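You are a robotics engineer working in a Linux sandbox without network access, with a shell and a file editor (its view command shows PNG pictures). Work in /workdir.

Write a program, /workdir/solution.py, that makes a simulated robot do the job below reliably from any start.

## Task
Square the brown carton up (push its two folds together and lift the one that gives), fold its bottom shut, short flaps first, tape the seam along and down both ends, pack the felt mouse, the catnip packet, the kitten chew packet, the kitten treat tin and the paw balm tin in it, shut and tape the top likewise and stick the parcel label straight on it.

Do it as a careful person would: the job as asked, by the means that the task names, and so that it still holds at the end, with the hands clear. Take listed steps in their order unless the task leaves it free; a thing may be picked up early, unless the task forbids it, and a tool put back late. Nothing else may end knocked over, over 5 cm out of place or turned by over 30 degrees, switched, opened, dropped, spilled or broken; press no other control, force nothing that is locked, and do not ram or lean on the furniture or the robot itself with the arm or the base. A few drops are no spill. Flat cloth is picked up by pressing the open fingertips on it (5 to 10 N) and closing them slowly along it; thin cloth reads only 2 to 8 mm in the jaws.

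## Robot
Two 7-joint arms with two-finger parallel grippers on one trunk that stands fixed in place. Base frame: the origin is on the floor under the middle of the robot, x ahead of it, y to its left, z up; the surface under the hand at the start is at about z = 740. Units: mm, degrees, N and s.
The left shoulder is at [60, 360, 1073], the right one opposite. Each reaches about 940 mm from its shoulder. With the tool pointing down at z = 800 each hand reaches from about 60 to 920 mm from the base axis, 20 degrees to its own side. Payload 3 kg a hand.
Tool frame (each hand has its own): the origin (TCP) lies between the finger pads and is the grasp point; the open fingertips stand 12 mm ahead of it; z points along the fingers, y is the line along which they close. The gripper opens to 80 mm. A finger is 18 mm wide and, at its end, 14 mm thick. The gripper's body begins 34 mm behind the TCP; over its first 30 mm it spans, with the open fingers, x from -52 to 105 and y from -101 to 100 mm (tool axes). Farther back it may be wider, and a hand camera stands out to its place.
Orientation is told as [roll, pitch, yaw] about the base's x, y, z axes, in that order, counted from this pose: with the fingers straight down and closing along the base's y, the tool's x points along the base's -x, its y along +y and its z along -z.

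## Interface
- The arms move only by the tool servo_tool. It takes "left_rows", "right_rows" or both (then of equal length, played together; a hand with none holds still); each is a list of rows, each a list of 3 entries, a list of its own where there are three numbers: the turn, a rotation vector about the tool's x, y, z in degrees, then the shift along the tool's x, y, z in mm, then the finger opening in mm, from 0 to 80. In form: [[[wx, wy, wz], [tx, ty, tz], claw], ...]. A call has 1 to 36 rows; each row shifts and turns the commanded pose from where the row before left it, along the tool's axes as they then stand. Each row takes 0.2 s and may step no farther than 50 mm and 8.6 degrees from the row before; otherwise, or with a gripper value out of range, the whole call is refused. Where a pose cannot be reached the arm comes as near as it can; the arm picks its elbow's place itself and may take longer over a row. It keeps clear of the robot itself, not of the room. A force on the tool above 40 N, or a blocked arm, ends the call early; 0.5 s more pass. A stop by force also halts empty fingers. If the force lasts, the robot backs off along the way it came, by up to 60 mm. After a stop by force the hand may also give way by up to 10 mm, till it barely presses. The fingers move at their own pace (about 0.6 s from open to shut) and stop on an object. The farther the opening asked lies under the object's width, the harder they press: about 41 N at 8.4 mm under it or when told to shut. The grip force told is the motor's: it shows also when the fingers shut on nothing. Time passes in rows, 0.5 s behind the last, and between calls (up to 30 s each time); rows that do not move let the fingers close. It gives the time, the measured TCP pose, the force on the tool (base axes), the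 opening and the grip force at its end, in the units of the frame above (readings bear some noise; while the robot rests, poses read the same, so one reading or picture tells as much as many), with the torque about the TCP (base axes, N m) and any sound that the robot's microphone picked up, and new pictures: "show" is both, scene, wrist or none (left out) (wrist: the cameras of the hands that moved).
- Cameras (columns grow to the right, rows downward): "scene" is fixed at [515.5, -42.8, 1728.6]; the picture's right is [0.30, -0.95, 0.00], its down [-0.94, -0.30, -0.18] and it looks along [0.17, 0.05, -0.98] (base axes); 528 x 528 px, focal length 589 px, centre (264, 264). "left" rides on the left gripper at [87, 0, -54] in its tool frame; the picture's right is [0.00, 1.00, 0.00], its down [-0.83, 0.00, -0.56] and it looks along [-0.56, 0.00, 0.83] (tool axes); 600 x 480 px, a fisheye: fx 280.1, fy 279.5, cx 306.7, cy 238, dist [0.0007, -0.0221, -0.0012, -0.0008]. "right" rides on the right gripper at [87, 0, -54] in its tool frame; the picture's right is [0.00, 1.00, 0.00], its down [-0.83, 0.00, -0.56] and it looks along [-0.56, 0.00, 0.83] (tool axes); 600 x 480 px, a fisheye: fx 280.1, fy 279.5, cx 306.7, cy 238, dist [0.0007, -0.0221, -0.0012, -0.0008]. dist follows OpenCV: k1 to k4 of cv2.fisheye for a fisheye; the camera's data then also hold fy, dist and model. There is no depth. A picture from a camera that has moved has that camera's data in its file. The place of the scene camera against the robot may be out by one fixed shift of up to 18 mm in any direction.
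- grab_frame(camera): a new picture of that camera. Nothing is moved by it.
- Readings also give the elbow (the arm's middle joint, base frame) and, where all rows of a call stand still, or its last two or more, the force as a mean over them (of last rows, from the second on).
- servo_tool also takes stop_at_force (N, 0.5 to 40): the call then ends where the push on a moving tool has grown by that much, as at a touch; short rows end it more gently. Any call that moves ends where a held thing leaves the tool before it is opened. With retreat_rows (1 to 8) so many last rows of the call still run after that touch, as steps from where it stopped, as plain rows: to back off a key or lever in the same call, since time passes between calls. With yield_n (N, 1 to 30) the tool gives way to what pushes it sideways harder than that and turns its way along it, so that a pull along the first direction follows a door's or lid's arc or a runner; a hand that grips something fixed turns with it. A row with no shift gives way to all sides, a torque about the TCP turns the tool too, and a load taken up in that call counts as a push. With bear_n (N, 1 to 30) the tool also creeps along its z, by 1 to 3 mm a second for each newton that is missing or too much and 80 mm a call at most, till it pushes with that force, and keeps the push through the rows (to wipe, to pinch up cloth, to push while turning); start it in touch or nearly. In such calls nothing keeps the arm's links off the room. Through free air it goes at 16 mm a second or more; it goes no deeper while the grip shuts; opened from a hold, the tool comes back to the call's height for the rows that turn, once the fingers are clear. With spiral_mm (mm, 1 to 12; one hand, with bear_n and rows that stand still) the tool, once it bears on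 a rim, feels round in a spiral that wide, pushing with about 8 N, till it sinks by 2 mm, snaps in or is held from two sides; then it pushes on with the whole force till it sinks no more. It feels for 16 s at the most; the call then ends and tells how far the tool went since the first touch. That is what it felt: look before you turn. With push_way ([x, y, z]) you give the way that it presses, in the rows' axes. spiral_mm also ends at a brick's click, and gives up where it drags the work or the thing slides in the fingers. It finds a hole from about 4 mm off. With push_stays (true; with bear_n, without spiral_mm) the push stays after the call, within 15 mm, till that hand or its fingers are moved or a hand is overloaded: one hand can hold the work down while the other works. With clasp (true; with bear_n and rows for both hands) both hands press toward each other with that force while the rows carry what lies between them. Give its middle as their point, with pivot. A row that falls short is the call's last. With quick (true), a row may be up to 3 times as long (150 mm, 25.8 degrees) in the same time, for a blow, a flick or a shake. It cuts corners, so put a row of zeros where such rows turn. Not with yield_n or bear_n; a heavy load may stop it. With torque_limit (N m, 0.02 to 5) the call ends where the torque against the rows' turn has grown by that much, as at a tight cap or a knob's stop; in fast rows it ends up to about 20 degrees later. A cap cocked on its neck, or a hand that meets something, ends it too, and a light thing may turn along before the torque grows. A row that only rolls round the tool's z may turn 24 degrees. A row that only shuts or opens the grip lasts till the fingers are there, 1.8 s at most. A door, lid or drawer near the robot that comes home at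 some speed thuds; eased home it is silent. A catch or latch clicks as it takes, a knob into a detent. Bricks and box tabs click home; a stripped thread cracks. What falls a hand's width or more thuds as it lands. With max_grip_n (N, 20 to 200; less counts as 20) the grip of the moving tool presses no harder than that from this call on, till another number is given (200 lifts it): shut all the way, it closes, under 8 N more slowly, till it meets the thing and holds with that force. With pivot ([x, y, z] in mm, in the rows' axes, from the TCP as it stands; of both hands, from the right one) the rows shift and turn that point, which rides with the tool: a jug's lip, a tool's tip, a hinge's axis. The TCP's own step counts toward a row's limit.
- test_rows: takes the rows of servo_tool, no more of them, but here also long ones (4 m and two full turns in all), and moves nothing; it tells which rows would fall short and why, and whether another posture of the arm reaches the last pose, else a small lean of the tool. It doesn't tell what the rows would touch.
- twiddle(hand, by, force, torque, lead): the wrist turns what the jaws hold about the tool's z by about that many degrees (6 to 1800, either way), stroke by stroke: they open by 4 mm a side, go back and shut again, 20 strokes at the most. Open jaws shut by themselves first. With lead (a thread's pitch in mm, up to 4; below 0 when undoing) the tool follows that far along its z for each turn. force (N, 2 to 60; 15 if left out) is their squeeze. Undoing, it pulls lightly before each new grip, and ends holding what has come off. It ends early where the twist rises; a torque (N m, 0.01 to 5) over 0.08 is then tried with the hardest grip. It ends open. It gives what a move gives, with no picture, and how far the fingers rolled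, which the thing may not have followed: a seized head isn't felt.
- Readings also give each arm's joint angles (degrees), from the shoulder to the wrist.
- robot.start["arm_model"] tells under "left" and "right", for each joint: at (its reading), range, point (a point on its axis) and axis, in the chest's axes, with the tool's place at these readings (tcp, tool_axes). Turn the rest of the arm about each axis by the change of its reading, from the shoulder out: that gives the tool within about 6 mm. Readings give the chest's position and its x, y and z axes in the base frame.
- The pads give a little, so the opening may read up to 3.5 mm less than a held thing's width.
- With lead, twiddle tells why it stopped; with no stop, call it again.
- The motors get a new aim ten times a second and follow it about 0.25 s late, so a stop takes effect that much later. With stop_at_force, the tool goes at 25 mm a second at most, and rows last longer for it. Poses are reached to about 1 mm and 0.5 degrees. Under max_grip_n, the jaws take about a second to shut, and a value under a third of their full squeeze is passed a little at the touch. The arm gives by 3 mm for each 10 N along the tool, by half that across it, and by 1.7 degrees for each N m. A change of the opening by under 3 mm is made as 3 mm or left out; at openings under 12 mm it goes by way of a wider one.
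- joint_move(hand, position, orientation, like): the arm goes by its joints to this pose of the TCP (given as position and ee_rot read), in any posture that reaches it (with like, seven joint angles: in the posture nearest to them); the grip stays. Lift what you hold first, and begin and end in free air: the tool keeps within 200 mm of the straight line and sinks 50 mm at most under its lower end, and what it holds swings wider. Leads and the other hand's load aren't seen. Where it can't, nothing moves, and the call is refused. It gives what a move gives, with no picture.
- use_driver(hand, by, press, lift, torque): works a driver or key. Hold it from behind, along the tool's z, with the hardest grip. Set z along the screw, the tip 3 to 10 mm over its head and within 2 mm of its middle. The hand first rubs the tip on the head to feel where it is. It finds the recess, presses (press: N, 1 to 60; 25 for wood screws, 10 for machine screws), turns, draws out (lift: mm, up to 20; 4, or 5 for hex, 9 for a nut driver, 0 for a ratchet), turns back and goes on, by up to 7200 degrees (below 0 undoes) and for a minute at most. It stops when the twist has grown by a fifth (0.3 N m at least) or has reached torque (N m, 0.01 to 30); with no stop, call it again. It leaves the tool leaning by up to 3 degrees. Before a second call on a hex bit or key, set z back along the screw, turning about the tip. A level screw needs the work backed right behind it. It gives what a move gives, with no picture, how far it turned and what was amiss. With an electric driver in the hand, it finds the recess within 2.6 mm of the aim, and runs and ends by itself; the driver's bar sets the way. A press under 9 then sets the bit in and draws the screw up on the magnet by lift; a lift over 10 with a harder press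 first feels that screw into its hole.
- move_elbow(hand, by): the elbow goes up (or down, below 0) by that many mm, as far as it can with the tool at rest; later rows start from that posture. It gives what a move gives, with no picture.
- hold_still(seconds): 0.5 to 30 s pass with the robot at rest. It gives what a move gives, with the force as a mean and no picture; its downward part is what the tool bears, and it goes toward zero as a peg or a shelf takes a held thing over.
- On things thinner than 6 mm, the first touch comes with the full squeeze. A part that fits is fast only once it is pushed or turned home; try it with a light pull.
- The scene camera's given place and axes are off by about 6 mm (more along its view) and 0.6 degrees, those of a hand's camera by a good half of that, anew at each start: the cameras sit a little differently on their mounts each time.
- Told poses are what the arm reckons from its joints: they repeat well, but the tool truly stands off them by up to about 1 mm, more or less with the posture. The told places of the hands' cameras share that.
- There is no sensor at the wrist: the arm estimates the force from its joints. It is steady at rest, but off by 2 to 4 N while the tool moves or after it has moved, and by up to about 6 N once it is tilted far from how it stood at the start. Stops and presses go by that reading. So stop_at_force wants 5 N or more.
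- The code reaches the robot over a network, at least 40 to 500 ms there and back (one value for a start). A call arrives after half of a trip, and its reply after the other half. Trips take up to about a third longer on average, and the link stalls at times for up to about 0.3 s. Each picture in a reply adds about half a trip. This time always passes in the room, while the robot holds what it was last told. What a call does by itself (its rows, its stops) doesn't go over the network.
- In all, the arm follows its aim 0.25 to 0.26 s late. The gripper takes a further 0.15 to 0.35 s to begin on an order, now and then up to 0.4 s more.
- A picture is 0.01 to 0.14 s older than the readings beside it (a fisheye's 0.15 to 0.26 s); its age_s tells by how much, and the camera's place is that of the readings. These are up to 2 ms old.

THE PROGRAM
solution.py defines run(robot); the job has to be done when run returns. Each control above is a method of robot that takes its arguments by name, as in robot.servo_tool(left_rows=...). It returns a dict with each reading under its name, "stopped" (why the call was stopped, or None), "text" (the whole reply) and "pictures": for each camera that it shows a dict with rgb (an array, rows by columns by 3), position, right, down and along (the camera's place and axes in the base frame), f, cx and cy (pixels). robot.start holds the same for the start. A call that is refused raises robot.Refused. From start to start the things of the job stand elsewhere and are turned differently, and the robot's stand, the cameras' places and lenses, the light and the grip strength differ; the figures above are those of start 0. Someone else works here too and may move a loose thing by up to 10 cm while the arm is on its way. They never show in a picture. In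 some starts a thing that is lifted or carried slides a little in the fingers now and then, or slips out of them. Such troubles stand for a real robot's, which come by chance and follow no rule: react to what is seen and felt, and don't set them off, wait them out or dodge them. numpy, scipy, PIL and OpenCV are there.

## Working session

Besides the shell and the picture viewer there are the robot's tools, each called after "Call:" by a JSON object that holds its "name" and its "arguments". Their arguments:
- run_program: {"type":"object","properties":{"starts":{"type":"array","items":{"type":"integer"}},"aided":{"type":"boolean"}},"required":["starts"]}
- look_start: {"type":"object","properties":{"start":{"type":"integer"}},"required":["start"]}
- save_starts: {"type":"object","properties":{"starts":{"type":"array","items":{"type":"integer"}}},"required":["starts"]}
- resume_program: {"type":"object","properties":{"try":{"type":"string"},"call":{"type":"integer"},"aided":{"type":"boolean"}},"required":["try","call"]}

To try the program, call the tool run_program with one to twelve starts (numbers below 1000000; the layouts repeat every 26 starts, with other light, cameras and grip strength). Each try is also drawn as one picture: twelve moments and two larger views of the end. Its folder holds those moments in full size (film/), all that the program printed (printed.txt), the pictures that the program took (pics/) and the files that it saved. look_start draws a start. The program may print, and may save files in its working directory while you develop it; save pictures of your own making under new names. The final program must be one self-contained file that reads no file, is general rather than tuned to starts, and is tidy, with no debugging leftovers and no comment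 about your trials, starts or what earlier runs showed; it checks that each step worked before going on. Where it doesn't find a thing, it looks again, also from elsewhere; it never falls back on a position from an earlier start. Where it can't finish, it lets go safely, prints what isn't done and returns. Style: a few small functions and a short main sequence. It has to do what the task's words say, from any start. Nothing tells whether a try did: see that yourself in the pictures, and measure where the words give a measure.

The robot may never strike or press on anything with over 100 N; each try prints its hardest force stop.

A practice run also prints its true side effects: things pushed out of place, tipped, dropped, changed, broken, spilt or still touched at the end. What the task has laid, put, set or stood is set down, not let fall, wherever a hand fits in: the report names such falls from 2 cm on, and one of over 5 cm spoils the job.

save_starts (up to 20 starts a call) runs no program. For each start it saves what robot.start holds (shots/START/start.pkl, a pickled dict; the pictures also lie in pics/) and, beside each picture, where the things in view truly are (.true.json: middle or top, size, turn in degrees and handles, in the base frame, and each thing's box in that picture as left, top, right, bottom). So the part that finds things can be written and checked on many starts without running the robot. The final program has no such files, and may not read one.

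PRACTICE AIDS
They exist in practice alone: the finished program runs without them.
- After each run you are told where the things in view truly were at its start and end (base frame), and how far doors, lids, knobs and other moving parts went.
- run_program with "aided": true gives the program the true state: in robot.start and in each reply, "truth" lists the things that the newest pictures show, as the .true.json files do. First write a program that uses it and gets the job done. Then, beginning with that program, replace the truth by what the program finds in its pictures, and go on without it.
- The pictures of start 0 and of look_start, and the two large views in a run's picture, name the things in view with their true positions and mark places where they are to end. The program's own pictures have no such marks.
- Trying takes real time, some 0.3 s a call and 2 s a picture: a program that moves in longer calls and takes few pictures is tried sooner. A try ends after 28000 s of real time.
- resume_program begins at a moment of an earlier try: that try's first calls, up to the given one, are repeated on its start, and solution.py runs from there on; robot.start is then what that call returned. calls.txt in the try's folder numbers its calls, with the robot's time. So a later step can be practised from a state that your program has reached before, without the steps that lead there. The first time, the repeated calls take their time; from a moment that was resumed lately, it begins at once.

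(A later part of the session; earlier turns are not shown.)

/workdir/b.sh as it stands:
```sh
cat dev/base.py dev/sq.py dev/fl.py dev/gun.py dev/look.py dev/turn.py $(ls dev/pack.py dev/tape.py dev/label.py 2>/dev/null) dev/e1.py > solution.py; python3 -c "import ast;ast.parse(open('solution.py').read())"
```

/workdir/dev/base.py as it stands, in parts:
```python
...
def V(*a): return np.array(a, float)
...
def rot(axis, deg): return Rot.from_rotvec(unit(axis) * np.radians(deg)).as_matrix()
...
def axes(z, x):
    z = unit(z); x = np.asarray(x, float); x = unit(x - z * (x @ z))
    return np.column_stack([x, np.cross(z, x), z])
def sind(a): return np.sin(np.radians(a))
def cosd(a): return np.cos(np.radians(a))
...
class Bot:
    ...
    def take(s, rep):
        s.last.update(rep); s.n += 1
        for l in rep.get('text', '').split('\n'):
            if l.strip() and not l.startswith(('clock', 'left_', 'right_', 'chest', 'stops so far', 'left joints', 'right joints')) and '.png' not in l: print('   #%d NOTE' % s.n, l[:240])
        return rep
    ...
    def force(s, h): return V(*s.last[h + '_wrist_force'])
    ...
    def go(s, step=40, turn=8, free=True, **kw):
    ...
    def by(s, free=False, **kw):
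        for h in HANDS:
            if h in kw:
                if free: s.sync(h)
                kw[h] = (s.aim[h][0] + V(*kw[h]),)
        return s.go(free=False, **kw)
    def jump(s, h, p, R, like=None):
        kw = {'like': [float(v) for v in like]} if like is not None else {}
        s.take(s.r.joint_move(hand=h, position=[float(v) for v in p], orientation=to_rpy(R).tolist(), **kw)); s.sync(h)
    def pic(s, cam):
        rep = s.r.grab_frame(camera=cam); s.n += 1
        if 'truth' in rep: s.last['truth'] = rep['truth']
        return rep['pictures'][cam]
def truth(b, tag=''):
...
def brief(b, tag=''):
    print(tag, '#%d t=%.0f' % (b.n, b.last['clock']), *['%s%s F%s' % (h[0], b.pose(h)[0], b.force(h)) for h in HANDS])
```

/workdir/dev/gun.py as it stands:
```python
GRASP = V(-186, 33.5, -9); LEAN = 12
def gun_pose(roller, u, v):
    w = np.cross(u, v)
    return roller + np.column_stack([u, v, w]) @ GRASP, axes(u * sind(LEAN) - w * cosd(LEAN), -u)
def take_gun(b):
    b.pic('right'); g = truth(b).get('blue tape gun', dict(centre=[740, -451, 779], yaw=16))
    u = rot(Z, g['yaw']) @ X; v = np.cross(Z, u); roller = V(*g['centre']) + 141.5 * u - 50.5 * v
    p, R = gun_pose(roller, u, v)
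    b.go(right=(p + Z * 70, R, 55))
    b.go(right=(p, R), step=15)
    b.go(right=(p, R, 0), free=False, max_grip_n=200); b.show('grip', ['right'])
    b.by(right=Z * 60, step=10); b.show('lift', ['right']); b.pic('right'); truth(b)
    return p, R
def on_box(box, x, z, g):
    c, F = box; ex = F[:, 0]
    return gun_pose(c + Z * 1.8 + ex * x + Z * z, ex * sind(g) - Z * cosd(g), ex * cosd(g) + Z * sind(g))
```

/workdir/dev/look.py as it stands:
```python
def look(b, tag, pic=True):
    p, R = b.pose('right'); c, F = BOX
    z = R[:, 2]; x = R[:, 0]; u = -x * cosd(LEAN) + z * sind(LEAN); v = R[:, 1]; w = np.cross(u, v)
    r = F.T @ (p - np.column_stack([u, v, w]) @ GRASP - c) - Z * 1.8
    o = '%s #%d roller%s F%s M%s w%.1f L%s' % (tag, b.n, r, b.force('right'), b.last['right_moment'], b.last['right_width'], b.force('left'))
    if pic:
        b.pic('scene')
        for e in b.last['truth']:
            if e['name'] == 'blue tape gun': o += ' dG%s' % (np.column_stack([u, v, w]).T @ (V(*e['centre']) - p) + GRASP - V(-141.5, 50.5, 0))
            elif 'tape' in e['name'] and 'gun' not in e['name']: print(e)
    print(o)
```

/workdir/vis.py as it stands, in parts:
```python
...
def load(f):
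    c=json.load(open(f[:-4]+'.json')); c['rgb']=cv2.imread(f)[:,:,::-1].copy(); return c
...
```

View /workdir/v/a.png

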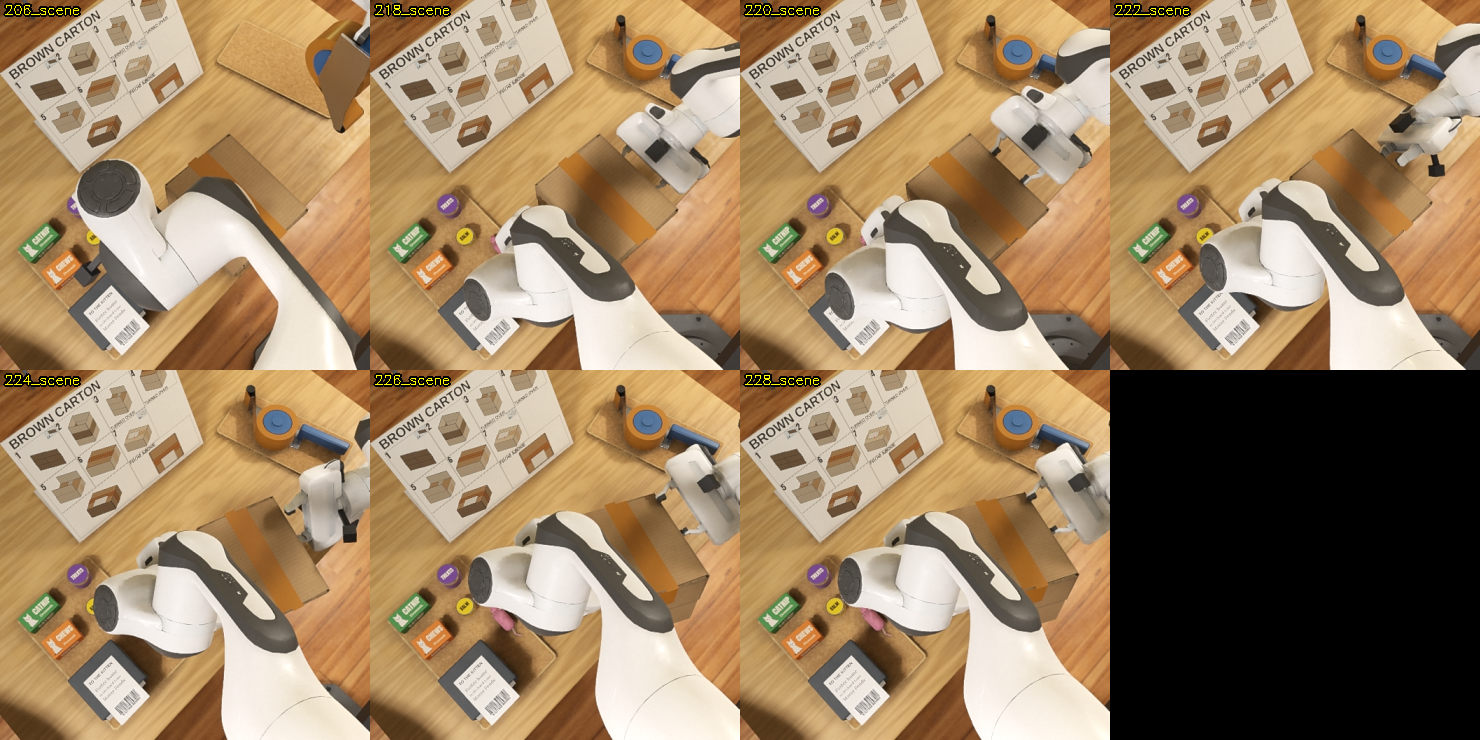

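```bash
cd /workdir && sed -n '160,172p' runs/038_start104/calls.txt; cat > dev/e1.py <<'E'
def run(robot):
    b = Bot(robot); b.claw = {'left': 0, 'right': 70}
    def st(tag): b.take(robot.hold_still(seconds=0.5)); brief(b, tag); b.pic('scene'); truth(b)
    st('start')
    for k in range(4):
        b.by(left=Z * 4, right=Z * 4, step=2); st('up')
    b.by(left=-Y * 3, right=Y * 3, step=1); st('more')
    for k in range(4):
        b.by(left=Z * 4, right=Z * 4, step=2); st('up')
    b.pic('left'); b.pic('right')
E
sh b.sh
```

```text
160 314.5 s servo_tool
161 317.5 s servo_tool
162 319.4 s servo_tool
163 321.1 s servo_tool
164 322.6 s servo_tool
165 323.0 s grab_frame
166 325.4 s servo_tool
167 329.3 s joint_move
168 332.2 s servo_tool
169 334.9 s servo_tool
170 335.3 s grab_frame
171 337.5 s servo_tool
172 337.9 s grab_frame
```

Call:
{"name": "resume_program", "arguments": {"try": "038_start104", "call": 169, "aided": true}}

```text
start 104: the program ran to its end; ended at 369 s after 31 calls; force stops 0; side effects: gift is still touched; gift back is still touched; picture: runs/039_start104/film.png
truly, at the start (base frame, mm): brown carton middle [666.0, -18.0, 742.0], turned -90.0 degrees; felt mouse middle [661.0, 173.0, 762.0], turned 0.0 degrees; brown carton inside top [627.0, -18.0, 828.0], turned -90.0 degrees; catnip packet middle [836.0, 313.0, 766.0], turned -88.0 degrees; kitten chew packet middle [752.0, 315.0, 767.0], turned -93.0 degrees; kitten treat tin middle [836.0, 193.0, 771.0], turned -90.0 degrees; paw balm tin middle [756.0, 215.0, 764.0], turned -90.0 degrees; parcel label middle [583.0, 297.0, 825.0], turned -90.0 degrees; label feeder middle [609.0, 297.0, 787.0], turned -90.0 degrees; goods board middle [700.0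, 255.0, 745.0], turned -90.0 degrees; brown carton back bottom flap middle [576.0, -188.0, 752.0], turned to 0.0 degrees (shut 90.0, open 0.0); brown carton front bottom flap middle [577.0, -18.0, 742.0], turned to 0.0 degrees (shut 90.0, open 0.0); brown carton left bottom flap middle [581.0, 7.0, 749.0], turned to 0.0 degrees (shut 90.0, open 0.0); brown carton back wall middle [665.0, -188.0, 752.0], turned to 178.0 degrees (shut 90.0, open 0.0); brown carton left wall middle [666.0, 7.0, 749.0], turned to 2.0 degrees (shut 90.0, open 0.0); tea towel middle [450.0, 702.0, 882.0], its own corners [[283.0, 815.0, 880.0], [285.0, 811.0, 882.0], [292.0, 812.0, 883.0], [296.0, 812.0, 886.0]], 27% lying open
truly, at the end (base frame, mm): brown carton middle [565.0, -121.0, 872.0], turned -3.0 degrees; felt mouse middle [661.0, 173.0, 762.0], turned 0.0 degrees; brown carton inside top [570.0, -35.0, 911.0], turned -3.0 degrees; catnip packet middle [836.0, 313.0, 766.0], turned -88.0 degrees; kitten chew packet middle [752.0, 315.0, 767.0], turned -93.0 degrees; kitten treat tin middle [836.0, 193.0, 771.0], turned -90.0 degrees; paw balm tin middle [756.0, 215.0, 764.0], turned -90.0 degrees; parcel label middle [583.0, 297.0, 825.0], turned -90.0 degrees; brown carton back wall middle [581.0, 52.0, 871.0], turned to 92.2 degrees (shut 90.0, open 0.0); brown carton front bottom flap middle [568.0, -78.0, 917.0], turned to 90.1 degrees (shut 90.0, open 0.0); brown carton back bottom flap middle [579.0, 9.0, 917.0], turned to 90.1 degrees (shut 90.0, open 0.0); brown carton back top flap middle [581.0, 51.0, 783.0], turned to 0.0 degrees (shut 90.0, open 0.0); brown carton front top flap middle [565.0, -121.0, 783.0], turned to 1.1 degrees (shut 90.0, open 0.0); brown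 carton right bottom flap middle [642.0, -37.0, 914.0], turned to 89.8 degrees (shut 90.0, open 0.0); brown carton left bottom flap middle [505.0, -32.0, 914.0], turned to 89.8 degrees (shut 90.0, open 0.0); brown carton right wall middle [685.0, -41.0, 872.0], turned to 87.8 degrees (shut 90.0, open 0.0)
truly, parts that move: brown carton back bottom flap turns from 90 (shut) to 0 (open) degrees: 0 at the start, 0 to 90.2 on the way, 90.1 at the end; brown carton front bottom flap turns from 90 (shut) to 0 (open) degrees: 0 at the start, 0 to 90.2 on the way, 90.1 at the end; brown carton left bottom flap turns from 90 (shut) to 0 (open) degrees: 0 at the start, 0 to 89.9 on the way, 89.8 at the end; brown carton back wall turns from 90 (shut) to 0 (open) degrees: 178 at the start, 92.2 to 178 on the way, 92.2 at the end; brown carton left wall turns from 90 (shut) to 0 (open) degrees: 2 at the start, 2 to 87.8 on the way, 87.8 at the end; brown carton right bottom flap turns from 90 (shut) to 0 (open) degrees: 89.9 at the start, 89.8 to 89.9 on the way, 89.8 at the end; brown carton right wall turns from 90 (shut) to 0 (open) degrees: 87.8 at the start, 87.8 to 87.8 on the way, 87.8 at the end; brown carton back top flap turns from 90 (shut) to 0 (open) degrees: -0 at the start, -0 to -0 on the way, 0 at the end
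start #1 t=336 l[579.4  68.1 850.4] F[ 0.2  7.2 -1. ] r[ 568.9 -137.6  852.5] F[ 1.1 -7.5  4.5]
 TRUE BBF:90 BTF:0 BW:92 C[566, -121, 871] y-3 t90 FBF:90 LBF:90 LW:88 RBF:90 RW:88
up #4 t=340 l[580.1  68.  853.8] F[-1.4  7.9 -3.1] r[ 569.2 -137.7  856.6] F[ 0.2 -7.3  3. ]
 TRUE BBF:90 BTF:0 BW:92 C[566, -121, 872] y-3 t90 FBF:90 LBF:90 LW:88 RBF:90 RW:88
up #7 t=343 l[580.2  68.  858.4] F[-0.8  8.2 -1.9] r[ 569.1 -137.5  861.2] F[-0.6 -7.2  1.7]
 TRUE BBF:90 BTF:0 BW:92 C[566, -121, 872] y-3 t90 FBF:90 LBF:90 LW:88 RBF:90 RW:88
up #10 t=346 l[580.   68.  862.1] F[-2.7  5.4 -4.2] r[ 569.1 -138.1  864.9] F[-0.7 -6.1  0.7]
 TRUE BBF:90 BTF:0 BW:92 C[566, -122, 871] y-3 t90 FBF:90 LBF:90 LW:88 RBF:90 RW:88
up #13 t=350 l[579.9  67.9 866.2] F[-2.7  6.3 -3.9] r[ 568.9 -137.9  869.3] F[ 0.2 -5.3  1.4]
 TRUE BBF:90 BTF:0 BW:92 C[566, -122, 871] y-3 t90 FBF:90 LBF:90 LW:88 RBF:90 RW:88
more #16 t=354 l[581.4  67.9 865.7] F[-2.  13.  -1.6] r[ 569.4 -137.6  868.5] F[ -0.2 -10.6   3.3]
 TRUE BBF:90 BTF:0 BW:92 C[565, -121, 872] y-3 t90 FBF:90 LBF:90 LW:88 RBF:90 RW:88
up #19 t=357 l[581.2  68.  870. ] F[-2.9 10.  -2. ] r[ 569.3 -137.8  873.1] F[ -1.3 -12.5   1.2]
 TRUE BBF:90 BTF:0 BW:92 C[565, -121, 872] y-3 t90 FBF:90 LBF:90 LW:88 RBF:90 RW:88
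up #22 t=360 l[581.3  67.8 873.9] F[-1.2 12.6 -1.8] r[ 569.3 -137.7  876.8] F[ -0.2 -11.2   1.5]
 TRUE BBF:90 BTF:0 BW:92 C[565, -121, 872] y-3 t90 FBF:90 LBF:90 LW:88 RBF:90 RW:88
up #25 t=364 l[580.6  67.9 877.6] F[ 0.3 12.7 -2.2] r[ 569.1 -137.5  880.9] F[ -0.9 -12.    2.4]
 TRUE BBF:90 BTF:0 BW:92 C[565, -121, 872] y-3 t90 FBF:90 LBF:90 LW:88 RBF:90 RW:88
up #28 t=367 l[581.1  67.9 881.4] F[ 0.3 11.2 -1.9] r[ 568.8 -137.2  885.2] F[  1.4 -11.7   3.3]
 TRUE BBF:90 BTF:0 BW:92 C[565, -121, 872] y-3 t90 FBF:90 LBF:90 LW:88 RBF:90 RW:88
```

```bash
cd /workdir && cat > dev/e1.py <<'E'
def run(robot):
    b = Bot(robot); b.claw = {'left': 0, 'right': 70}
    def st(tag):
        brief(b, tag); b.pic('scene')
        print('      ', [(e['centre'], e['yaw'], e['tilt']) for e in b.last['truth'] if e['name'] == 'brown carton'])
    b.by(left=X * 12, right=X * 12, step=3); st('x')
    b.by(left=-X * 12, right=-X * 12, step=3); st('x')
    b.by(left=-Z * 6, right=-Z * 6, step=2); st('down')
    b.by(left=-Y * 7, right=Y * 7, step=2); st('more')
    b.by(left=-Z * 4, right=-Z * 4, step=2); st('down')
    for k in range(3):
        b.by(left=Z * 12, right=Z * 12, step=3); st('up')
    b.take(robot.hold_still(seconds=3)); st('wait')
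    b.pic('left'); b.pic('right')
E
sh b.sh
```

```text
(no output)
```

Call:
{"name": "resume_program", "arguments": {"try": "038_start104", "call": 169, "aided": true}}

```text
start 104: the program ran to its end; ended at 360 s after 20 calls; force stops 0; side effects: gift is still touched; gift back is still touched; picture: runs/040_start104/film.png
truly, at the start (base frame, mm): brown carton middle [666.0, -18.0, 742.0], turned -90.0 degrees; felt mouse middle [661.0, 173.0, 762.0], turned 0.0 degrees; brown carton inside top [627.0, -18.0, 828.0], turned -90.0 degrees; catnip packet middle [836.0, 313.0, 766.0], turned -88.0 degrees; kitten chew packet middle [752.0, 315.0, 767.0], turned -93.0 degrees; kitten treat tin middle [836.0, 193.0, 771.0], turned -90.0 degrees; paw balm tin middle [756.0, 215.0, 764.0], turned -90.0 degrees; parcel label middle [583.0, 297.0, 825.0], turned -90.0 degrees; label feeder middle [609.0, 297.0, 787.0], turned -90.0 degrees; goods board middle [700.0, 255.0, 745.0], turned -90.0 degrees; brown carton back bottom flap middle [576.0, -188.0, 752.0], turned to 0.0 degrees (shut 90.0, open 0.0); brown carton front bottom flap middle [577.0, -18.0, 742.0], turned to 0.0 degrees (shut 90.0, open 0.0); brown carton left bottom flap middle [581.0, 7.0, 749.0], turned to 0.0 degrees (shut 90.0, open 0.0); brown carton back wall middle [665.0, -188.0, 752.0], turned to 178.0 degrees (shut 90.0, open 0.0); brown carton left wall middle [666.0, 7.0, 749.0], turned to 2.0 degrees (shut 90.0, open 0.0); tea towel middle [450.0, 702.0, 882.0], its own corners [[283.0, 815.0, 880.0], [285.0, 811.0, 882.0], [292.0, 812.0, 883.0], [296.0, 812.0, 886.0]], 27% lying open
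truly, at the end (base frame, mm): brown carton middle [565.0, -121.0, 874.0], turned -3.0 degrees; felt mouse middle [661.0, 173.0, 762.0], turned 0.0 degrees; brown carton inside top [570.0, -34.0, 912.0], turned -3.0 degrees; catnip packet middle [836.0, 313.0, 766.0], turned -88.0 degrees; kitten chew packet middle [752.0, 315.0, 767.0], turned -93.0 degrees; kitten treat tin middle [836.0, 193.0, 771.0], turned -90.0 degrees; paw balm tin middle [756.0, 215.0, 764.0], turned -90.0 degrees; parcel label middle [583.0, 297.0, 825.0], turned -90.0 degrees; brown carton back wall middle [581.0, 52.0, 871.0], turned to 92.3 degrees (shut 90.0, open 0.0); brown carton back bottom flap middle [579.0, 9.0, 918.0], turned to 90.1 degrees (shut 90.0, open 0.0); brown carton front bottom flap middle [567.0, -77.0, 919.0], turned to 90.1 degrees (shut 90.0, open 0.0); brown carton front top flap middle [565.0, -122.0, 785.0], turned to 1.1 degrees (shut 90.0, open 0.0); brown carton back top flap middle [581.0, 50.0, 783.0], turned to -0.2 degrees (shut 90.0, open 0.0); brown carton right bottom flap middle [642.0, -37.0, 915.0], turned to 89.9 degrees (shut 90.0, open 0.0); brown carton left bottom flap middle [504.0, -32.0, 915.0], turned to 89.9 degrees (shut 90.0, open 0.0); brown carton right wall middle [685.0, -41.0, 873.0], turned to 87.8 degrees (shut 90.0, open 0.0)
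truly, parts that move: brown carton back bottom flap turns from 90 (shut) to 0 (open) degrees: 0 at the start, 0 to 90.2 on the way, 90.1 at the end; brown carton front bottom flap turns from 90 (shut) to 0 (open) degrees: 0 at the start, 0 to 90.2 on the way, 90.1 at the end; brown carton left bottom flap turns from 90 (shut) to 0 (open) degrees: 0 at the start, 0 to 89.9 on the way, 89.9 at the end; brown carton back wall turns from 90 (shut) to 0 (open) degrees: 178 at the start, 92.2 to 178 on the way, 92.3 at the end; brown carton left wall turns from 90 (shut) to 0 (open) degrees: 2 at the start, 2 to 2 on the way, 2 at the end; brown carton back top flap turns from 90 (shut) to 0 (open) degrees: 0 at the start, -0.2 to 0 on the way, -0.2 at the end; brown carton front top flap turns from 90 (shut) to 0 (open) degrees: 1.2 at the start, 1.1 to 1.2 on the way, 1.1 at the end; brown carton right bottom flap turns from 90 (shut) to 0 (open) degrees: 89.9 at the start, 89.9 to 89.9 on the way, 89.9 at the end
x #1 t=337 l[591.8  68.4 850. ] F[-2.2  6.7 -0.8] r[ 581.2 -137.4  852.9] F[-0.5 -7.7  2.7]
       [([566.0, -121.0, 872.0], -3.0, 90)]
x #3 t=339 l[580.7  67.8 850.7] F[-0.5  8.2 -2. ] r[ 569.6 -137.8  852.8] F[ 0.  -8.1  3.7]
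       [([566.0, -122.0, 872.0], -3.0, 90)]
down #5 t=341 l[580.2  68.  844.9] F[-1.   5.5  0.8] r[ 569.1 -137.7  847. ] F[-0.4 -6.5  3.4]
       [([566.0, -121.0, 872.0], -3.0, 90)]
more #7 t=344 l[582.   68.1 844.1] F[ 0.2 17.6  0. ] r[ 570.1 -137.5  846.5] F[ -0.9 -17.7   3.4]
       [([565.0, -121.0, 873.0], -3.0, 91)]
down #9 t=346 l[582.   67.6 840. ] F[ 0.5 17.4  0.9] r[ 569.4 -137.6  842.5] F[ -0.4 -18.5   3.9]
       [([565.0, -121.0, 873.0], -3.0, 91)]
up #11 t=348 l[582.   67.7 851.9] F[ 1.2 18.6 -2.9] r[ 570.3 -137.2  853.7] F[ -1.2 -20.    3.7]
       [([565.0, -121.0, 874.0], -3.0, 91)]
up #13 t=350 l[582.1  67.8 863.9] F[ 2.1 18.8 -3.8] r[ 570.6 -137.4  866.4] F[ -0.9 -19.7   2.7]
       [([565.0, -121.0, 874.0], -3.0, 91)]
up #15 t=353 l[581.5  68.2 875.6] F[ 0.6 18.4 -3.3] r[ 570.4 -137.   878.3] F[ -2.2 -17.4   1.8]
       [([565.0, -121.0, 874.0], -3.0, 91)]
wait #17 t=358 l[581.7  68.1 876.3] F[ 0.8 18.4 -4.2] r[ 570.5 -137.3  878.2] F[ -2.1 -17.7   1.8]
       [([565.0, -121.0, 874.0], -3.0, 91)]
```

```bash
cd /workdir && cat > dev/e1.py <<'E'
def run(robot):
    b = Bot(robot); b.claw = {'left': 0, 'right': 70}
    def st(tag):
        brief(b, tag); b.pic('scene')
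        print('      ', [(e['centre'], e['yaw'], e['tilt']) for e in b.last['truth'] if e['name'] == 'brown carton'])
    c, F = V(573.5, -34.5, 0), rot(Z, -3); ey = F[:, 1]
    b.by(left=Y * 30, right=-Y * 30, step=15); b.by(left=Z * 110, right=Z * 110)
    b.jump('right', c + Z * 1000 - ey * 150, axes(ey, Z), like=[-3, 22, 17, 114, 80, 75, 54])
    for name, tau, z, w in (('flat', 0, 895, 0), ('side', 90, 900, 50), ('flat open', 0, 895, 70), ('tilt5', 5, 895, 70)):
        def pose(side, gap, up):
            R = axes(-side * ey * cosd(tau) - Z * sind(tau), Z if tau < 30 else side * ey)
            return c + Z * (z + up) + side * ey * (88.6 + gap) - R @ V(0 if tau == 0 else 9 if tau < 30 else -9, 0, 12), R, w
        def both(gap, up, **k): b.go(left=pose(1, gap, up), right=pose(-1, gap, up), free=False, **k)
        both(40, 90); both(12, 0); both(-5, 0, step=3); st(name)
        both(-5, 20, step=4); st('   up'); both(-5, 0, step=4); both(40, 0, step=10); both(40, 90)
E
sh b.sh
```

```text
(no output)
```

Call:
{"name": "resume_program", "arguments": {"try": "038_start104", "call": 169, "aided": true}}

```text
start 104: the program ran to its end; ended at 409 s after 39 calls; force stops 0; side effects: gift label is still touched; picture: runs/041_start104/film.png
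truly, at the start (base frame, mm): brown carton middle [666.0, -18.0, 742.0], turned -90.0 degrees; felt mouse middle [661.0, 173.0, 762.0], turned 0.0 degrees; brown carton inside top [627.0, -18.0, 828.0], turned -90.0 degrees; catnip packet middle [836.0, 313.0, 766.0], turned -88.0 degrees; kitten chew packet middle [752.0, 315.0, 767.0], turned -93.0 degrees; kitten treat tin middle [836.0, 193.0, 771.0], turned -90.0 degrees; paw balm tin middle [756.0, 215.0, 764.0], turned -90.0 degrees; parcel label middle [583.0, 297.0, 825.0], turned -90.0 degrees; label feeder middle [609.0, 297.0, 787.0], turned -90.0 degrees; goods board middle [700.0, 255.0, 745.0], turned -90.0 degrees; brown carton back bottom flap middle [576.0, -188.0, 752.0], turned to 0.0 degrees (shut 90.0, open 0.0); brown carton front bottom flap middle [577.0, -18.0, 742.0], turned to 0.0 degrees (shut 90.0, open 0.0); brown carton left bottom flap middle [581.0, 7.0, 749.0], turned to 0.0 degrees (shut 90.0, open 0.0); brown carton back wall middle [665.0, -188.0, 752.0], turned to 178.0 degrees (shut 90.0, open 0.0); brown carton left wall middle [666.0, 7.0, 749.0], turned to 2.0 degrees (shut 90.0, open 0.0); tea towel middle [450.0, 702.0, 882.0], its own corners [[283.0, 815.0, 880.0], [285.0, 811.0, 882.0], [292.0, 812.0, 883.0], [296.0, 812.0, 886.0]], 27% lying open
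truly, at the end (base frame, mm): brown carton middle [567.0, -126.0, 871.0], turned -3.0 degrees; felt mouse middle [661.0, 173.0, 762.0], turned 0.0 degrees; brown carton inside top [570.0, -40.0, 911.0], turned -3.0 degrees; catnip packet middle [836.0, 313.0, 766.0], turned -88.0 degrees; kitten chew packet middle [752.0, 315.0, 767.0], turned -93.0 degrees; kitten treat tin middle [836.0, 193.0, 771.0], turned -90.0 degrees; paw balm tin middle [756.0, 215.0, 764.0], turned -90.0 degrees; parcel label middle [583.0, 296.0, 826.0], turned -90.0 degrees; brown carton front bottom flap middle [568.0, -83.0, 917.0], turned to 90.2 degrees (shut 90.0, open 0.0); brown carton back bottom flap middle [579.0, 4.0, 917.0], turned to 90.2 degrees (shut 90.0, open 0.0); brown carton back wall middle [581.0, 47.0, 871.0], turned to 92.2 degrees (shut 90.0, open 0.0); brown carton left bottom flap middle [505.0, -38.0, 913.0], turned to 89.9 degrees (shut 90.0, open 0.0); brown carton right bottom flap middle [642.0, -41.0, 913.0], turned to 89.9 degrees (shut 90.0, open 0.0); brown carton front top flap middle [567.0, -126.0, 783.0], turned to 1.2 degrees (shut 90.0, open 0.0); brown carton left wall middle [462.0, -35.0, 871.0], turned to 87.8 degrees (shut 90.0, open 0.0); brown carton right wall middle [685.0, -45.0, 871.0], turned to 87.8 degrees (shut 90.0, open 0.0)
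truly, parts that move: brown carton back bottom flap turns from 90 (shut) to 0 (open) degrees: 0 at the start, 0 to 90.2 on the way, 90.2 at the end; brown carton front bottom flap turns from 90 (shut) to 0 (open) degrees: 0 at the start, 0 to 90.2 on the way, 90.2 at the end; brown carton left bottom flap turns from 90 (shut) to 0 (open) degrees: 0 at the start, 0 to 89.9 on the way, 89.9 at the end; brown carton back wall turns from 90 (shut) to 0 (open) degrees: 178 at the start, 92.2 to 178 on the way, 92.2 at the end; brown carton left wall turns from 90 (shut) to 0 (open) degrees: 2 at the start, 2 to 87.8 on the way, 87.8 at the end; brown carton back top flap turns from 90 (shut) to 0 (open) degrees: 0 at the start, 0 to 0.2 on the way, -0 at the end; brown carton front top flap turns from 90 (shut) to 0 (open) degrees: 1.2 at the start, 0.9 to 1.2 on the way, 1.2 at the end; brown carton right bottom flap turns from 90 (shut) to 0 (open) degrees: 89.9 at the start, 89.9 to 89.9 on the way, 89.9 at the end
and 7.0 degrees)
   #30 NOTE hardest press of base, trunk or arm so far: 43 N
   #31 NOTE left hand out of reach, approached as far as the arm can: row 1 (row 1: joint 5, 6 at its end (1 is at the shoulder); short by 8.0 mm and 8.0 degrees)
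   #31 NOTE hardest press of base, trunk or arm so far: 43 N
   #32 NOTE left hand out of reach, approached as far as the arm can: row 1 (row 1: joint 5, 6 at its end (1 is at the shoulder); short by 29.0 mm and 5.0 degrees)
   #32 NOTE hardest press of base, trunk or arm so far: 43 N
   #33 NOTE left hand out of reach, approached as far as the arm can: row 4 (row 4: joint 5, 6 at its end (1 is at the shoulder); short by 4.0 mm and 1.0 degrees)
   #33 NOTE the left forearm leant on something, up to 27 N
   #33 NOTE hardest press of base, trunk or arm so far: 43 N
tilt5 #33 t=403 l[577.8  93.7 980.1] F[-0.8 -0.4 -1.9] r[ 566.7 -159.7  936.6] F[0.9 0.5 0.8]
       [([567.0, -126.0, 871.0], -3.0, 90)]
   #35 NOTE left hand out of reach, approached as far as the arm can: row 3 (row 3: joint 5, 6 at its end (1 is at the shoulder); short by 4.0 mm and 1.0 degrees)
   #35 NOTE the left forearm leant on something, up to 57 N
   #35 NOTE hardest press of base, trunk or arm so far: 56 N
   #35 NOTE stopped in row 3 (left hand): the arm was blocked (forearm on something outside); the commanded pose is now the measured one
   up #35 t=405 l[578.6  91.5 978. ] F[-1.9 -0.1 -2.6] r[ 566.4 -158.6  934.8] F[-0.4  0.3  0.9]
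       [([567.0, -126.0, 871.0], -3.0, 90)]
   #37 NOTE left hand out of reach, approached as far as the arm can: row 3 (row 3: joint 5, 6 at its end (1 is at the shoulder); short by 4.0 mm and 1.0 degrees)
   #37 NOTE the left forearm leant on something, up to 44 N
   #37 NOTE hardest press of base, trunk or arm so far: 56 N
   #37 NOTE stopped in row 3 (left hand): the arm was blocked (forearm on something outside); the commanded pose is now the measured one
   #38 NOTE left hand out of reach, approached as far as the arm can: row 1 (row 1: joint 5, 6 at its end (1 is at the shoulder); short by 6.0 mm and 1.0 degrees)
   #38 NOTE the left forearm leant on something, up to 17 N
   #38 NOTE hardest press of base, trunk or arm so far: 56 N
   #39 NOTE left hand out of reach, approached as far as the arm can: row 1 (row 1: joint 5, 6 at its end (1 is at the shoulder); short by 8.0 mm and 6.0 degrees)
   #39 NOTE the left forearm leant on something, up to 24 N
   #39 NOTE hardest press of base, trunk or arm so far: 56 N
```

```bash
cd /workdir && grep -v "hardest press" runs/041_start104/printed.txt | cut -c1-190 | head -40
```

```text
flat #6 t=352 l[579.7  64.3 895. ] F[-1.2 14.2  2.3] r[ 570.  -136.8  894.7] F[ -0.9 -11.8   4.2]
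       [([567.0, -123.0, 871.0], -3.0, 90)]
   up #8 t=355 l[580.   64.4 914.2] F[-0.5 10.9 -2. ] r[ 569.8 -136.4  913.6] F[ -1.  -12.3   0.6]
       [([567.0, -122.0, 890.0], -3.0, 90)]
   #13 NOTE right hand out of reach, approached as far as the arm can: row 19 (row 19: joint 5, 6 at its end (1 is at the shoulder); short by 2.0 mm and 5.0 degrees)
   #14 NOTE right hand out of reach, approached as far as the arm can: row 1 (row 1: joint 5, 6 at its end (1 is at the shoulder); short by 15.0 mm and 7.0 degrees)
side #15 t=374 l[577.8  57.6 911.7] F[-1.3 -0.6  0.9] r[ 559.4 -156.3  935. ] F[-1.   1.8  2.2]
       [([567.0, -126.0, 871.0], -3.0, 90)]
   #17 NOTE right hand out of reach, approached as far as the arm can: row 5 (row 5: joint 5, 6, 7 at its end (1 is at the shoulder); short by 6.0 mm and 1.0 degrees)
   up #17 t=377 l[577.7  57.5 931.9] F[ 0.2 -0.2 -2.8] r[ 553.1 -157.5  947.9] F[-0.9  2.4  2.1]
       [([567.0, -126.0, 871.0], -3.0, 90)]
   #19 NOTE right hand out of reach, approached as far as the arm can: row 1 (row 1: joint 5, 6, 7 at its end (1 is at the shoulder); short by 3.0 mm and 2.0 degrees)
   #20 NOTE right hand out of reach, approached as far as the arm can: row 1 (row 1: joint 5, 6, 7 at its end (1 is at the shoulder); short by 6.0 mm and 5.0 degrees)
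   #21 NOTE right hand out of reach, approached as far as the arm can: row 1 (row 1: joint 5, 6, 7 at its end (1 is at the shoulder); short by 15.0 mm and 6.0 degrees)
   #22 NOTE left hand out of reach, approached as far as the arm can: row 22 (row 22: joint 5, 6 at its end (1 is at the shoulder); short by 2.0 mm and 8.0 degrees)
   #22 NOTE the left forearm leant on something, up to 46 N
   #23 NOTE left hand out of reach, approached as far as the arm can: row 1 (row 1: joint 5, 6 at its end (1 is at the shoulder); short by 26.0 mm and 5.0 degrees)
   #23 NOTE the left forearm leant on something, up to 17 N
   #24 NOTE the left forearm leant on something, up to 41 N
   #24 NOTE stopped in row 3 (left hand): the arm was blocked (forearm on something outside); the commanded pose is now the measured one
flat open #24 t=391 l[581.3 101.4 982.1] F[-1.7 -1.7 -1.1] r[ 566.5 -163.9  952.4] F[-0.1  0.2  1.6]
       [([567.0, -126.0, 871.0], -3.0, 90)]
   #26 NOTE left hand out of reach, approached as far as the arm can: row 3 (row 3: joint 5, 6 at its end (1 is at the shoulder); short by 4.0 mm and 1.0 degrees)
   #26 NOTE the left forearm leant on something, up to 33 N
   #26 NOTE stopped in row 3 (left hand): the arm was blocked (forearm on something outside); the commanded pose is now the measured one
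   up #26 t=393 l[581.3  99.6 981.7] F[-1.5 -0.9  0.4] r[ 566.4 -161.2  950.3] F[-0.2  0.5  1.6]
       [([567.0, -126.0, 871.0], -3.0, 90)]
   #28 NOTE left hand out of reach, approached as far as the arm can: row 3 (row 3: joint 5, 6 at its end (1 is at the shoulder); short by 4.0 mm and 1.0 degrees)
   #28 NOTE the left forearm leant on something, up to 44 N
   #28 NOTE stopped in row 3 (left hand): the arm was blocked (forearm on something outside); the commanded pose is now the measured one
   #29 NOTE left hand out of reach, approached as far as the arm can: row 1 (row 1: joint 5, 6 at its end (1 is at the shoulder); short by 5.0 mm and 1.0 degrees)
   #30 NOTE left hand out of reach, approached as far as the arm can: row 1 (row 1: joint 5, 6 at its end (1 is at the shoulder); short by 4.0 mm and 7.0 degrees)
   #31 NOTE left hand out of reach, approached as far as the arm can: row 1 (row 1: joint 5, 6 at its end (1 is at the shoulder); short by 8.0 mm and 8.0 degrees)
   #32 NOTE left hand out of reach, approached as far as the arm can: row 1 (row 1: joint 5, 6 at its end (1 is at the shoulder); short by 29.0 mm and 5.0 degrees)
   #33 NOTE left hand out of reach, approached as far as the arm can: row 4 (row 4: joint 5, 6 at its end (1 is at the shoulder); short by 4.0 mm and 1.0 degrees)
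   #33 NOTE the left forearm leant on something, up to 27 N
tilt5 #33 t=403 l[577.8  93.7 980.1] F[-0.8 -0.4 -1.9] r[ 566.7 -159.7  936.6] F[0.9 0.5 0.8]
       [([567.0, -126.0, 871.0], -3.0, 90)]
   #35 NOTE left hand out of reach, approached as far as the arm can: row 3 (row 3: joint 5, 6 at its end (1 is at the shoulder); short by 4.0 mm and 1.0 degrees)
   #35 NOTE the left forearm leant on something, up to 57 N
```

```bash
cd /workdir
cat > dev/e1.py <<'E'
def run(robot):
    b = Bot(robot); b.claw = {'left': 0, 'right': 70}
    def st(tag):
        b.pic('scene')
        print(tag, b.force('right'), b.pose('right')[0], [(e['centre'], e['yaw'], e['tilt']) for e in b.last['truth'] if e['name'] == 'brown carton'])
    c, F = V(573.5, -34.5, 0), rot(Z, -3); ey = F[:, 1]
    b.by(left=Y * 3, right=-Y * 30, step=15); b.by(right=Z * 30); b.by(left=Z * 30)
    for tau, w in ((20, 70), (10, 70), (5, 70), (2, 70), (0, 70), (-3, 70), (20, 0), (5, 0)):
        def pose(gap, up):
            R = axes(ey * cosd(tau) - Z * sind(tau), -Z)
            return c + Z * (878 + up) - ey * (88.6 + gap) - R @ V(-9 * np.sign(tau), 0, 12), R, w
        def to(gap, up, **k): b.go(right=pose(gap, up), free=False, **k)
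        to(12, 0); to(-8, 0, step=4); to(-8, 12, step=4); st((tau, w)); to(-8, 0, step=4); to(12, 0, step=10)
E
sh b.sh
```

```text
(no output)
```

Call:
{"name": "resume_program", "arguments": {"try": "038_start104", "call": 169, "aided": true}}

```text
start 104: the program ran to its end; ended at 407 s after 51 calls; force stops 0; side effects: none; picture: runs/042_start104/film.png
truly, at the start (base frame, mm): brown carton middle [666.0, -18.0, 742.0], turned -90.0 degrees; felt mouse middle [661.0, 173.0, 762.0], turned 0.0 degrees; brown carton inside top [627.0, -18.0, 828.0], turned -90.0 degrees; catnip packet middle [836.0, 313.0, 766.0], turned -88.0 degrees; kitten chew packet middle [752.0, 315.0, 767.0], turned -93.0 degrees; kitten treat tin middle [836.0, 193.0, 771.0], turned -90.0 degrees; paw balm tin middle [756.0, 215.0, 764.0], turned -90.0 degrees; parcel label middle [583.0, 297.0, 825.0], turned -90.0 degrees; label feeder middle [609.0, 297.0, 787.0], turned -90.0 degrees; goods board middle [700.0, 255.0, 745.0], turned -90.0 degrees; brown carton back bottom flap middle [576.0, -188.0, 752.0], turned to 0.0 degrees (shut 90.0, open 0.0); brown carton front bottom flap middle [577.0, -18.0, 742.0], turned to 0.0 degrees (shut 90.0, open 0.0); brown carton left bottom flap middle [581.0, 7.0, 749.0], turned to 0.0 degrees (shut 90.0, open 0.0); brown carton back wall middle [665.0, -188.0, 752.0], turned to 178.0 degrees (shut 90.0, open 0.0); brown carton left wall middle [666.0, 7.0, 749.0], turned to 2.0 degrees (shut 90.0, open 0.0); tea towel middle [450.0, 702.0, 882.0], its own corners [[283.0, 815.0, 880.0], [285.0, 811.0, 882.0], [292.0, 812.0, 883.0], [296.0, 812.0, 886.0]], 27% lying open
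truly, at the end (base frame, mm): brown carton middle [564.0, -123.0, 871.0], turned -3.0 degrees; felt mouse middle [661.0, 173.0, 762.0], turned 0.0 degrees; brown carton inside top [569.0, -36.0, 911.0], turned -3.0 degrees; catnip packet middle [836.0, 313.0, 766.0], turned -88.0 degrees; kitten chew packet middle [752.0, 315.0, 767.0], turned -93.0 degrees; kitten treat tin middle [836.0, 193.0, 771.0], turned -90.0 degrees; paw balm tin middle [756.0, 215.0, 764.0], turned -90.0 degrees; parcel label middle [583.0, 297.0, 825.0], turned -90.0 degrees; brown carton back wall middle [581.0, 50.0, 871.0], turned to 92.3 degrees (shut 90.0, open 0.0); brown carton back bottom flap middle [578.0, 7.0, 917.0], turned to 90.0 degrees (shut 90.0, open 0.0); brown carton front bottom flap middle [567.0, -80.0, 917.0], turned to 90.0 degrees (shut 90.0, open 0.0); brown carton front top flap middle [564.0, -122.0, 783.0], turned to 0.3 degrees (shut 90.0, open 0.0); brown carton back top flap middle [580.0, 50.0, 783.0], turned to 0.8 degrees (shut 90.0, open 0.0); brown carton right bottom flap middle [641.0, -38.0, 913.0], turned to 89.8 degrees (shut 90.0, open 0.0); brown carton left bottom flap middle [504.0, -34.0, 913.0], turned to 89.8 degrees (shut 90.0, open 0.0); brown carton right wall middle [684.0, -42.0, 871.0], turned to 87.7 degrees (shut 90.0, open 0.0)
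truly, parts that move: brown carton back bottom flap turns from 90 (shut) to 0 (open) degrees: 0 at the start, 0 to 90.2 on the way, 90 at the end; brown carton front bottom flap turns from 90 (shut) to 0 (open) degrees: 0 at the start, 0 to 90.2 on the way, 90 at the end; brown carton left bottom flap turns from 90 (shut) to 0 (open) degrees: 0 at the start, 0 to 89.9 on the way, 89.8 at the end; brown carton back wall turns from 90 (shut) to 0 (open) degrees: 178 at the start, 92.2 to 178 on the way, 92.3 at the end; brown carton left wall turns from 90 (shut) to 0 (open) degrees: 2 at the start, 2 to 87.8 on the way, 87.8 at the end; brown carton back top flap turns from 90 (shut) to 0 (open) degrees: 0 at the start, 0 to 1.1 on the way, 0.8 at the end; brown carton front top flap turns from 90 (shut) to 0 (open) degrees: 1.2 at the start, -2 to 1.2 on the way, 0.3 at the end; brown carton right bottom flap turns from 90 (shut) to 0 (open) degrees: 89.9 at the start, 89.8 to 89.9 on the way, 89.8 at the end
(20, 70) [ -0.8 -11.9   3.6] [ 569.3 -131.6  886.2] [([566.0, -115.0, 872.0], -3.0, 90)]
(10, 70) [ -1.3 -10.5   1.7] [ 569.3 -130.9  883. ] [([568.0, -116.0, 883.0], -3.0, 94)]
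(5, 70) [ 0.9 -9.4  1.6] [ 568.7 -129.6  880.9] [([567.0, -116.0, 882.0], -3.0, 94)]
(2, 70) [ -0.6 -11.6   0.9] [ 569.  -129.6  879.9] [([567.0, -115.0, 882.0], -3.0, 92)]
(0, 70) [ -1.4 -11.8   0.9] [ 569.  -129.3  889.1] [([567.0, -115.0, 883.0], -3.0, 93)]
(-3, 70) [ -1.  -11.3   0.6] [ 569.3 -129.5  897. ] [([567.0, -116.0, 882.0], -3.0, 94)]
(20, 0) [ -0.5 -10.9   1.9] [ 569.  -131.5  885. ] [([566.0, -115.0, 872.0], -3.0, 90)]
(5, 0) [  0.  -11.7   2.1] [ 568.7 -129.8  881.1] [([566.0, -116.0, 883.0], -3.0, 94)]
```

```bash
cd /workdir
cat > tab2.py <<'E'
import json,glob,numpy as np
def things(s):
    T={}
    for f in glob.glob('shots/%d/pics/*.true.json'%s):
        d=json.load(open(f))
        for e in (d if isinstance(d,list) else d['things']): T[e['name']]=e
    return T
if __name__=='__main__':
  for s in range(26):
    T=things(s); c=T.get('brown carton'); g=T.get('blue tape gun'); f=T.get('label feeder'); gb=T.get('goods board')
    if c is None: print(s,'no carton'); continue
    a=np.radians(c['yaw']); e=np.array([np.cos(a),np.sin(a)]); A=c['centre'][:2]-110*e; C=c['centre'][:2]+280*e
    o='%2d yaw%5d A%-12s C%-12s'%(s,c['yaw'],A.round().astype(int),C.round().astype(int))
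    if g:
        a=np.radians(g['yaw']); u=np.array([np.cos(a),np.sin(a)]); v=np.array([-u[1],u[0]]); roll=g['centre'][:2]+36.5*u+7.5*v
        d=roll-C; o+=' gun %s y%3d roll out %4d side %4d'%(g['centre'][:2],g['yaw'],d@e,d[0]*e[1]-d[1]*e[0])
    if gb: o+=' board %s'%gb['centre'][:2]
    if f: d=np.array(f['centre'][:2])-A; o+=' feeder out %d side %d'%(-d@e,d[0]*e[1]-d[1]*e[0])
    print(o)
E
python3 tab2.py
```

```text
 0 yaw  -90 A[666  92]    C[ 666 -298]  gun [740.0, -451.0] y 16 roll out  135 side -107 board [700.0, 255.0] feeder out 205 side 56
 1 yaw -110 A[705 128]    C[ 571 -238]  gun [687.0, -361.0] y  4 roll out   54 side -181 feeder out 172 side 164
 2 yaw -108 A[747  62]    C[ 626 -309]  feeder out 138 side 185
 3 yaw  -83 A[660  93]    C[ 707 -294]  feeder out 208 side 25
 4 yaw  -56 A[565  68]    C[ 784 -255]  board [700.0, 255.0] feeder out 165 side -164
 5 yaw  -81 A[697  61]    C[ 758 -325] 
 6 yaw -105 A[748 108]    C[ 648 -268]  gun [653.0, -383.0] y  3 roll out   90 side  -67 board [700.0, 255.0] feeder out 146 side 183
 7 yaw  -95 A[716 129]    C[ 682 -260]  feeder out 208 side 125
 8 yaw -111 A[778 130]    C[ 639 -234]  board [750.0, 305.0] feeder out 160 side 189
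 9 yaw -104 A[756 149]    C[ 661 -230]  feeder out 169 side 141
10 yaw -102 A[651  96]    C[ 570 -286]  board [700.0, 255.0] feeder out 188 side 82
11 yaw -102 A[728  57]    C[ 647 -325]  feeder out 161 side 155
12 yaw -108 A[670  57]    C[ 549 -314]  feeder out 162 side 116
13 yaw  -99 A[711   5]    C[ 650 -381]  board [706.0, 210.0] feeder out 229 side 133
14 yaw  -75 A[604  87]    C[ 704 -289]  board [700.0, 255.0] feeder out 201 side -59
15 yaw  -78 A[616  19]    C[ 697 -363]  board [700.0, 205.0] feeder out 224 side -40
16 no carton
17 yaw -100 A[724  43]    C[ 656 -341]  board [750.0, 205.0] feeder out 189 side 99
18 yaw  -98 A[662  72]    C[ 608 -314]  feeder out 215 side 84
19 yaw  -83 A[619  90]    C[ 666 -297]  board [700.0, 255.0] feeder out 206 side -15
20 yaw  -90 A[668  87]    C[ 668 -303]  board [700.0, 255.0] feeder out 210 side 58
21 yaw -113 A[698  91]    C[ 546 -268]  board [706.0, 257.0] feeder out 158 side 157
22 yaw  -86 A[670  71]    C[ 698 -318]  feeder out 176 side 0
23 yaw  -78 A[607 113]    C[ 688 -269]  board [700.0, 255.0] feeder out 179 side -40
24 yaw  -88 A[671 102]    C[ 685 -288]  feeder out 197 side 55
25 yaw -100 A[655 106]    C[ 587 -278]  feeder out 179 side 78
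```

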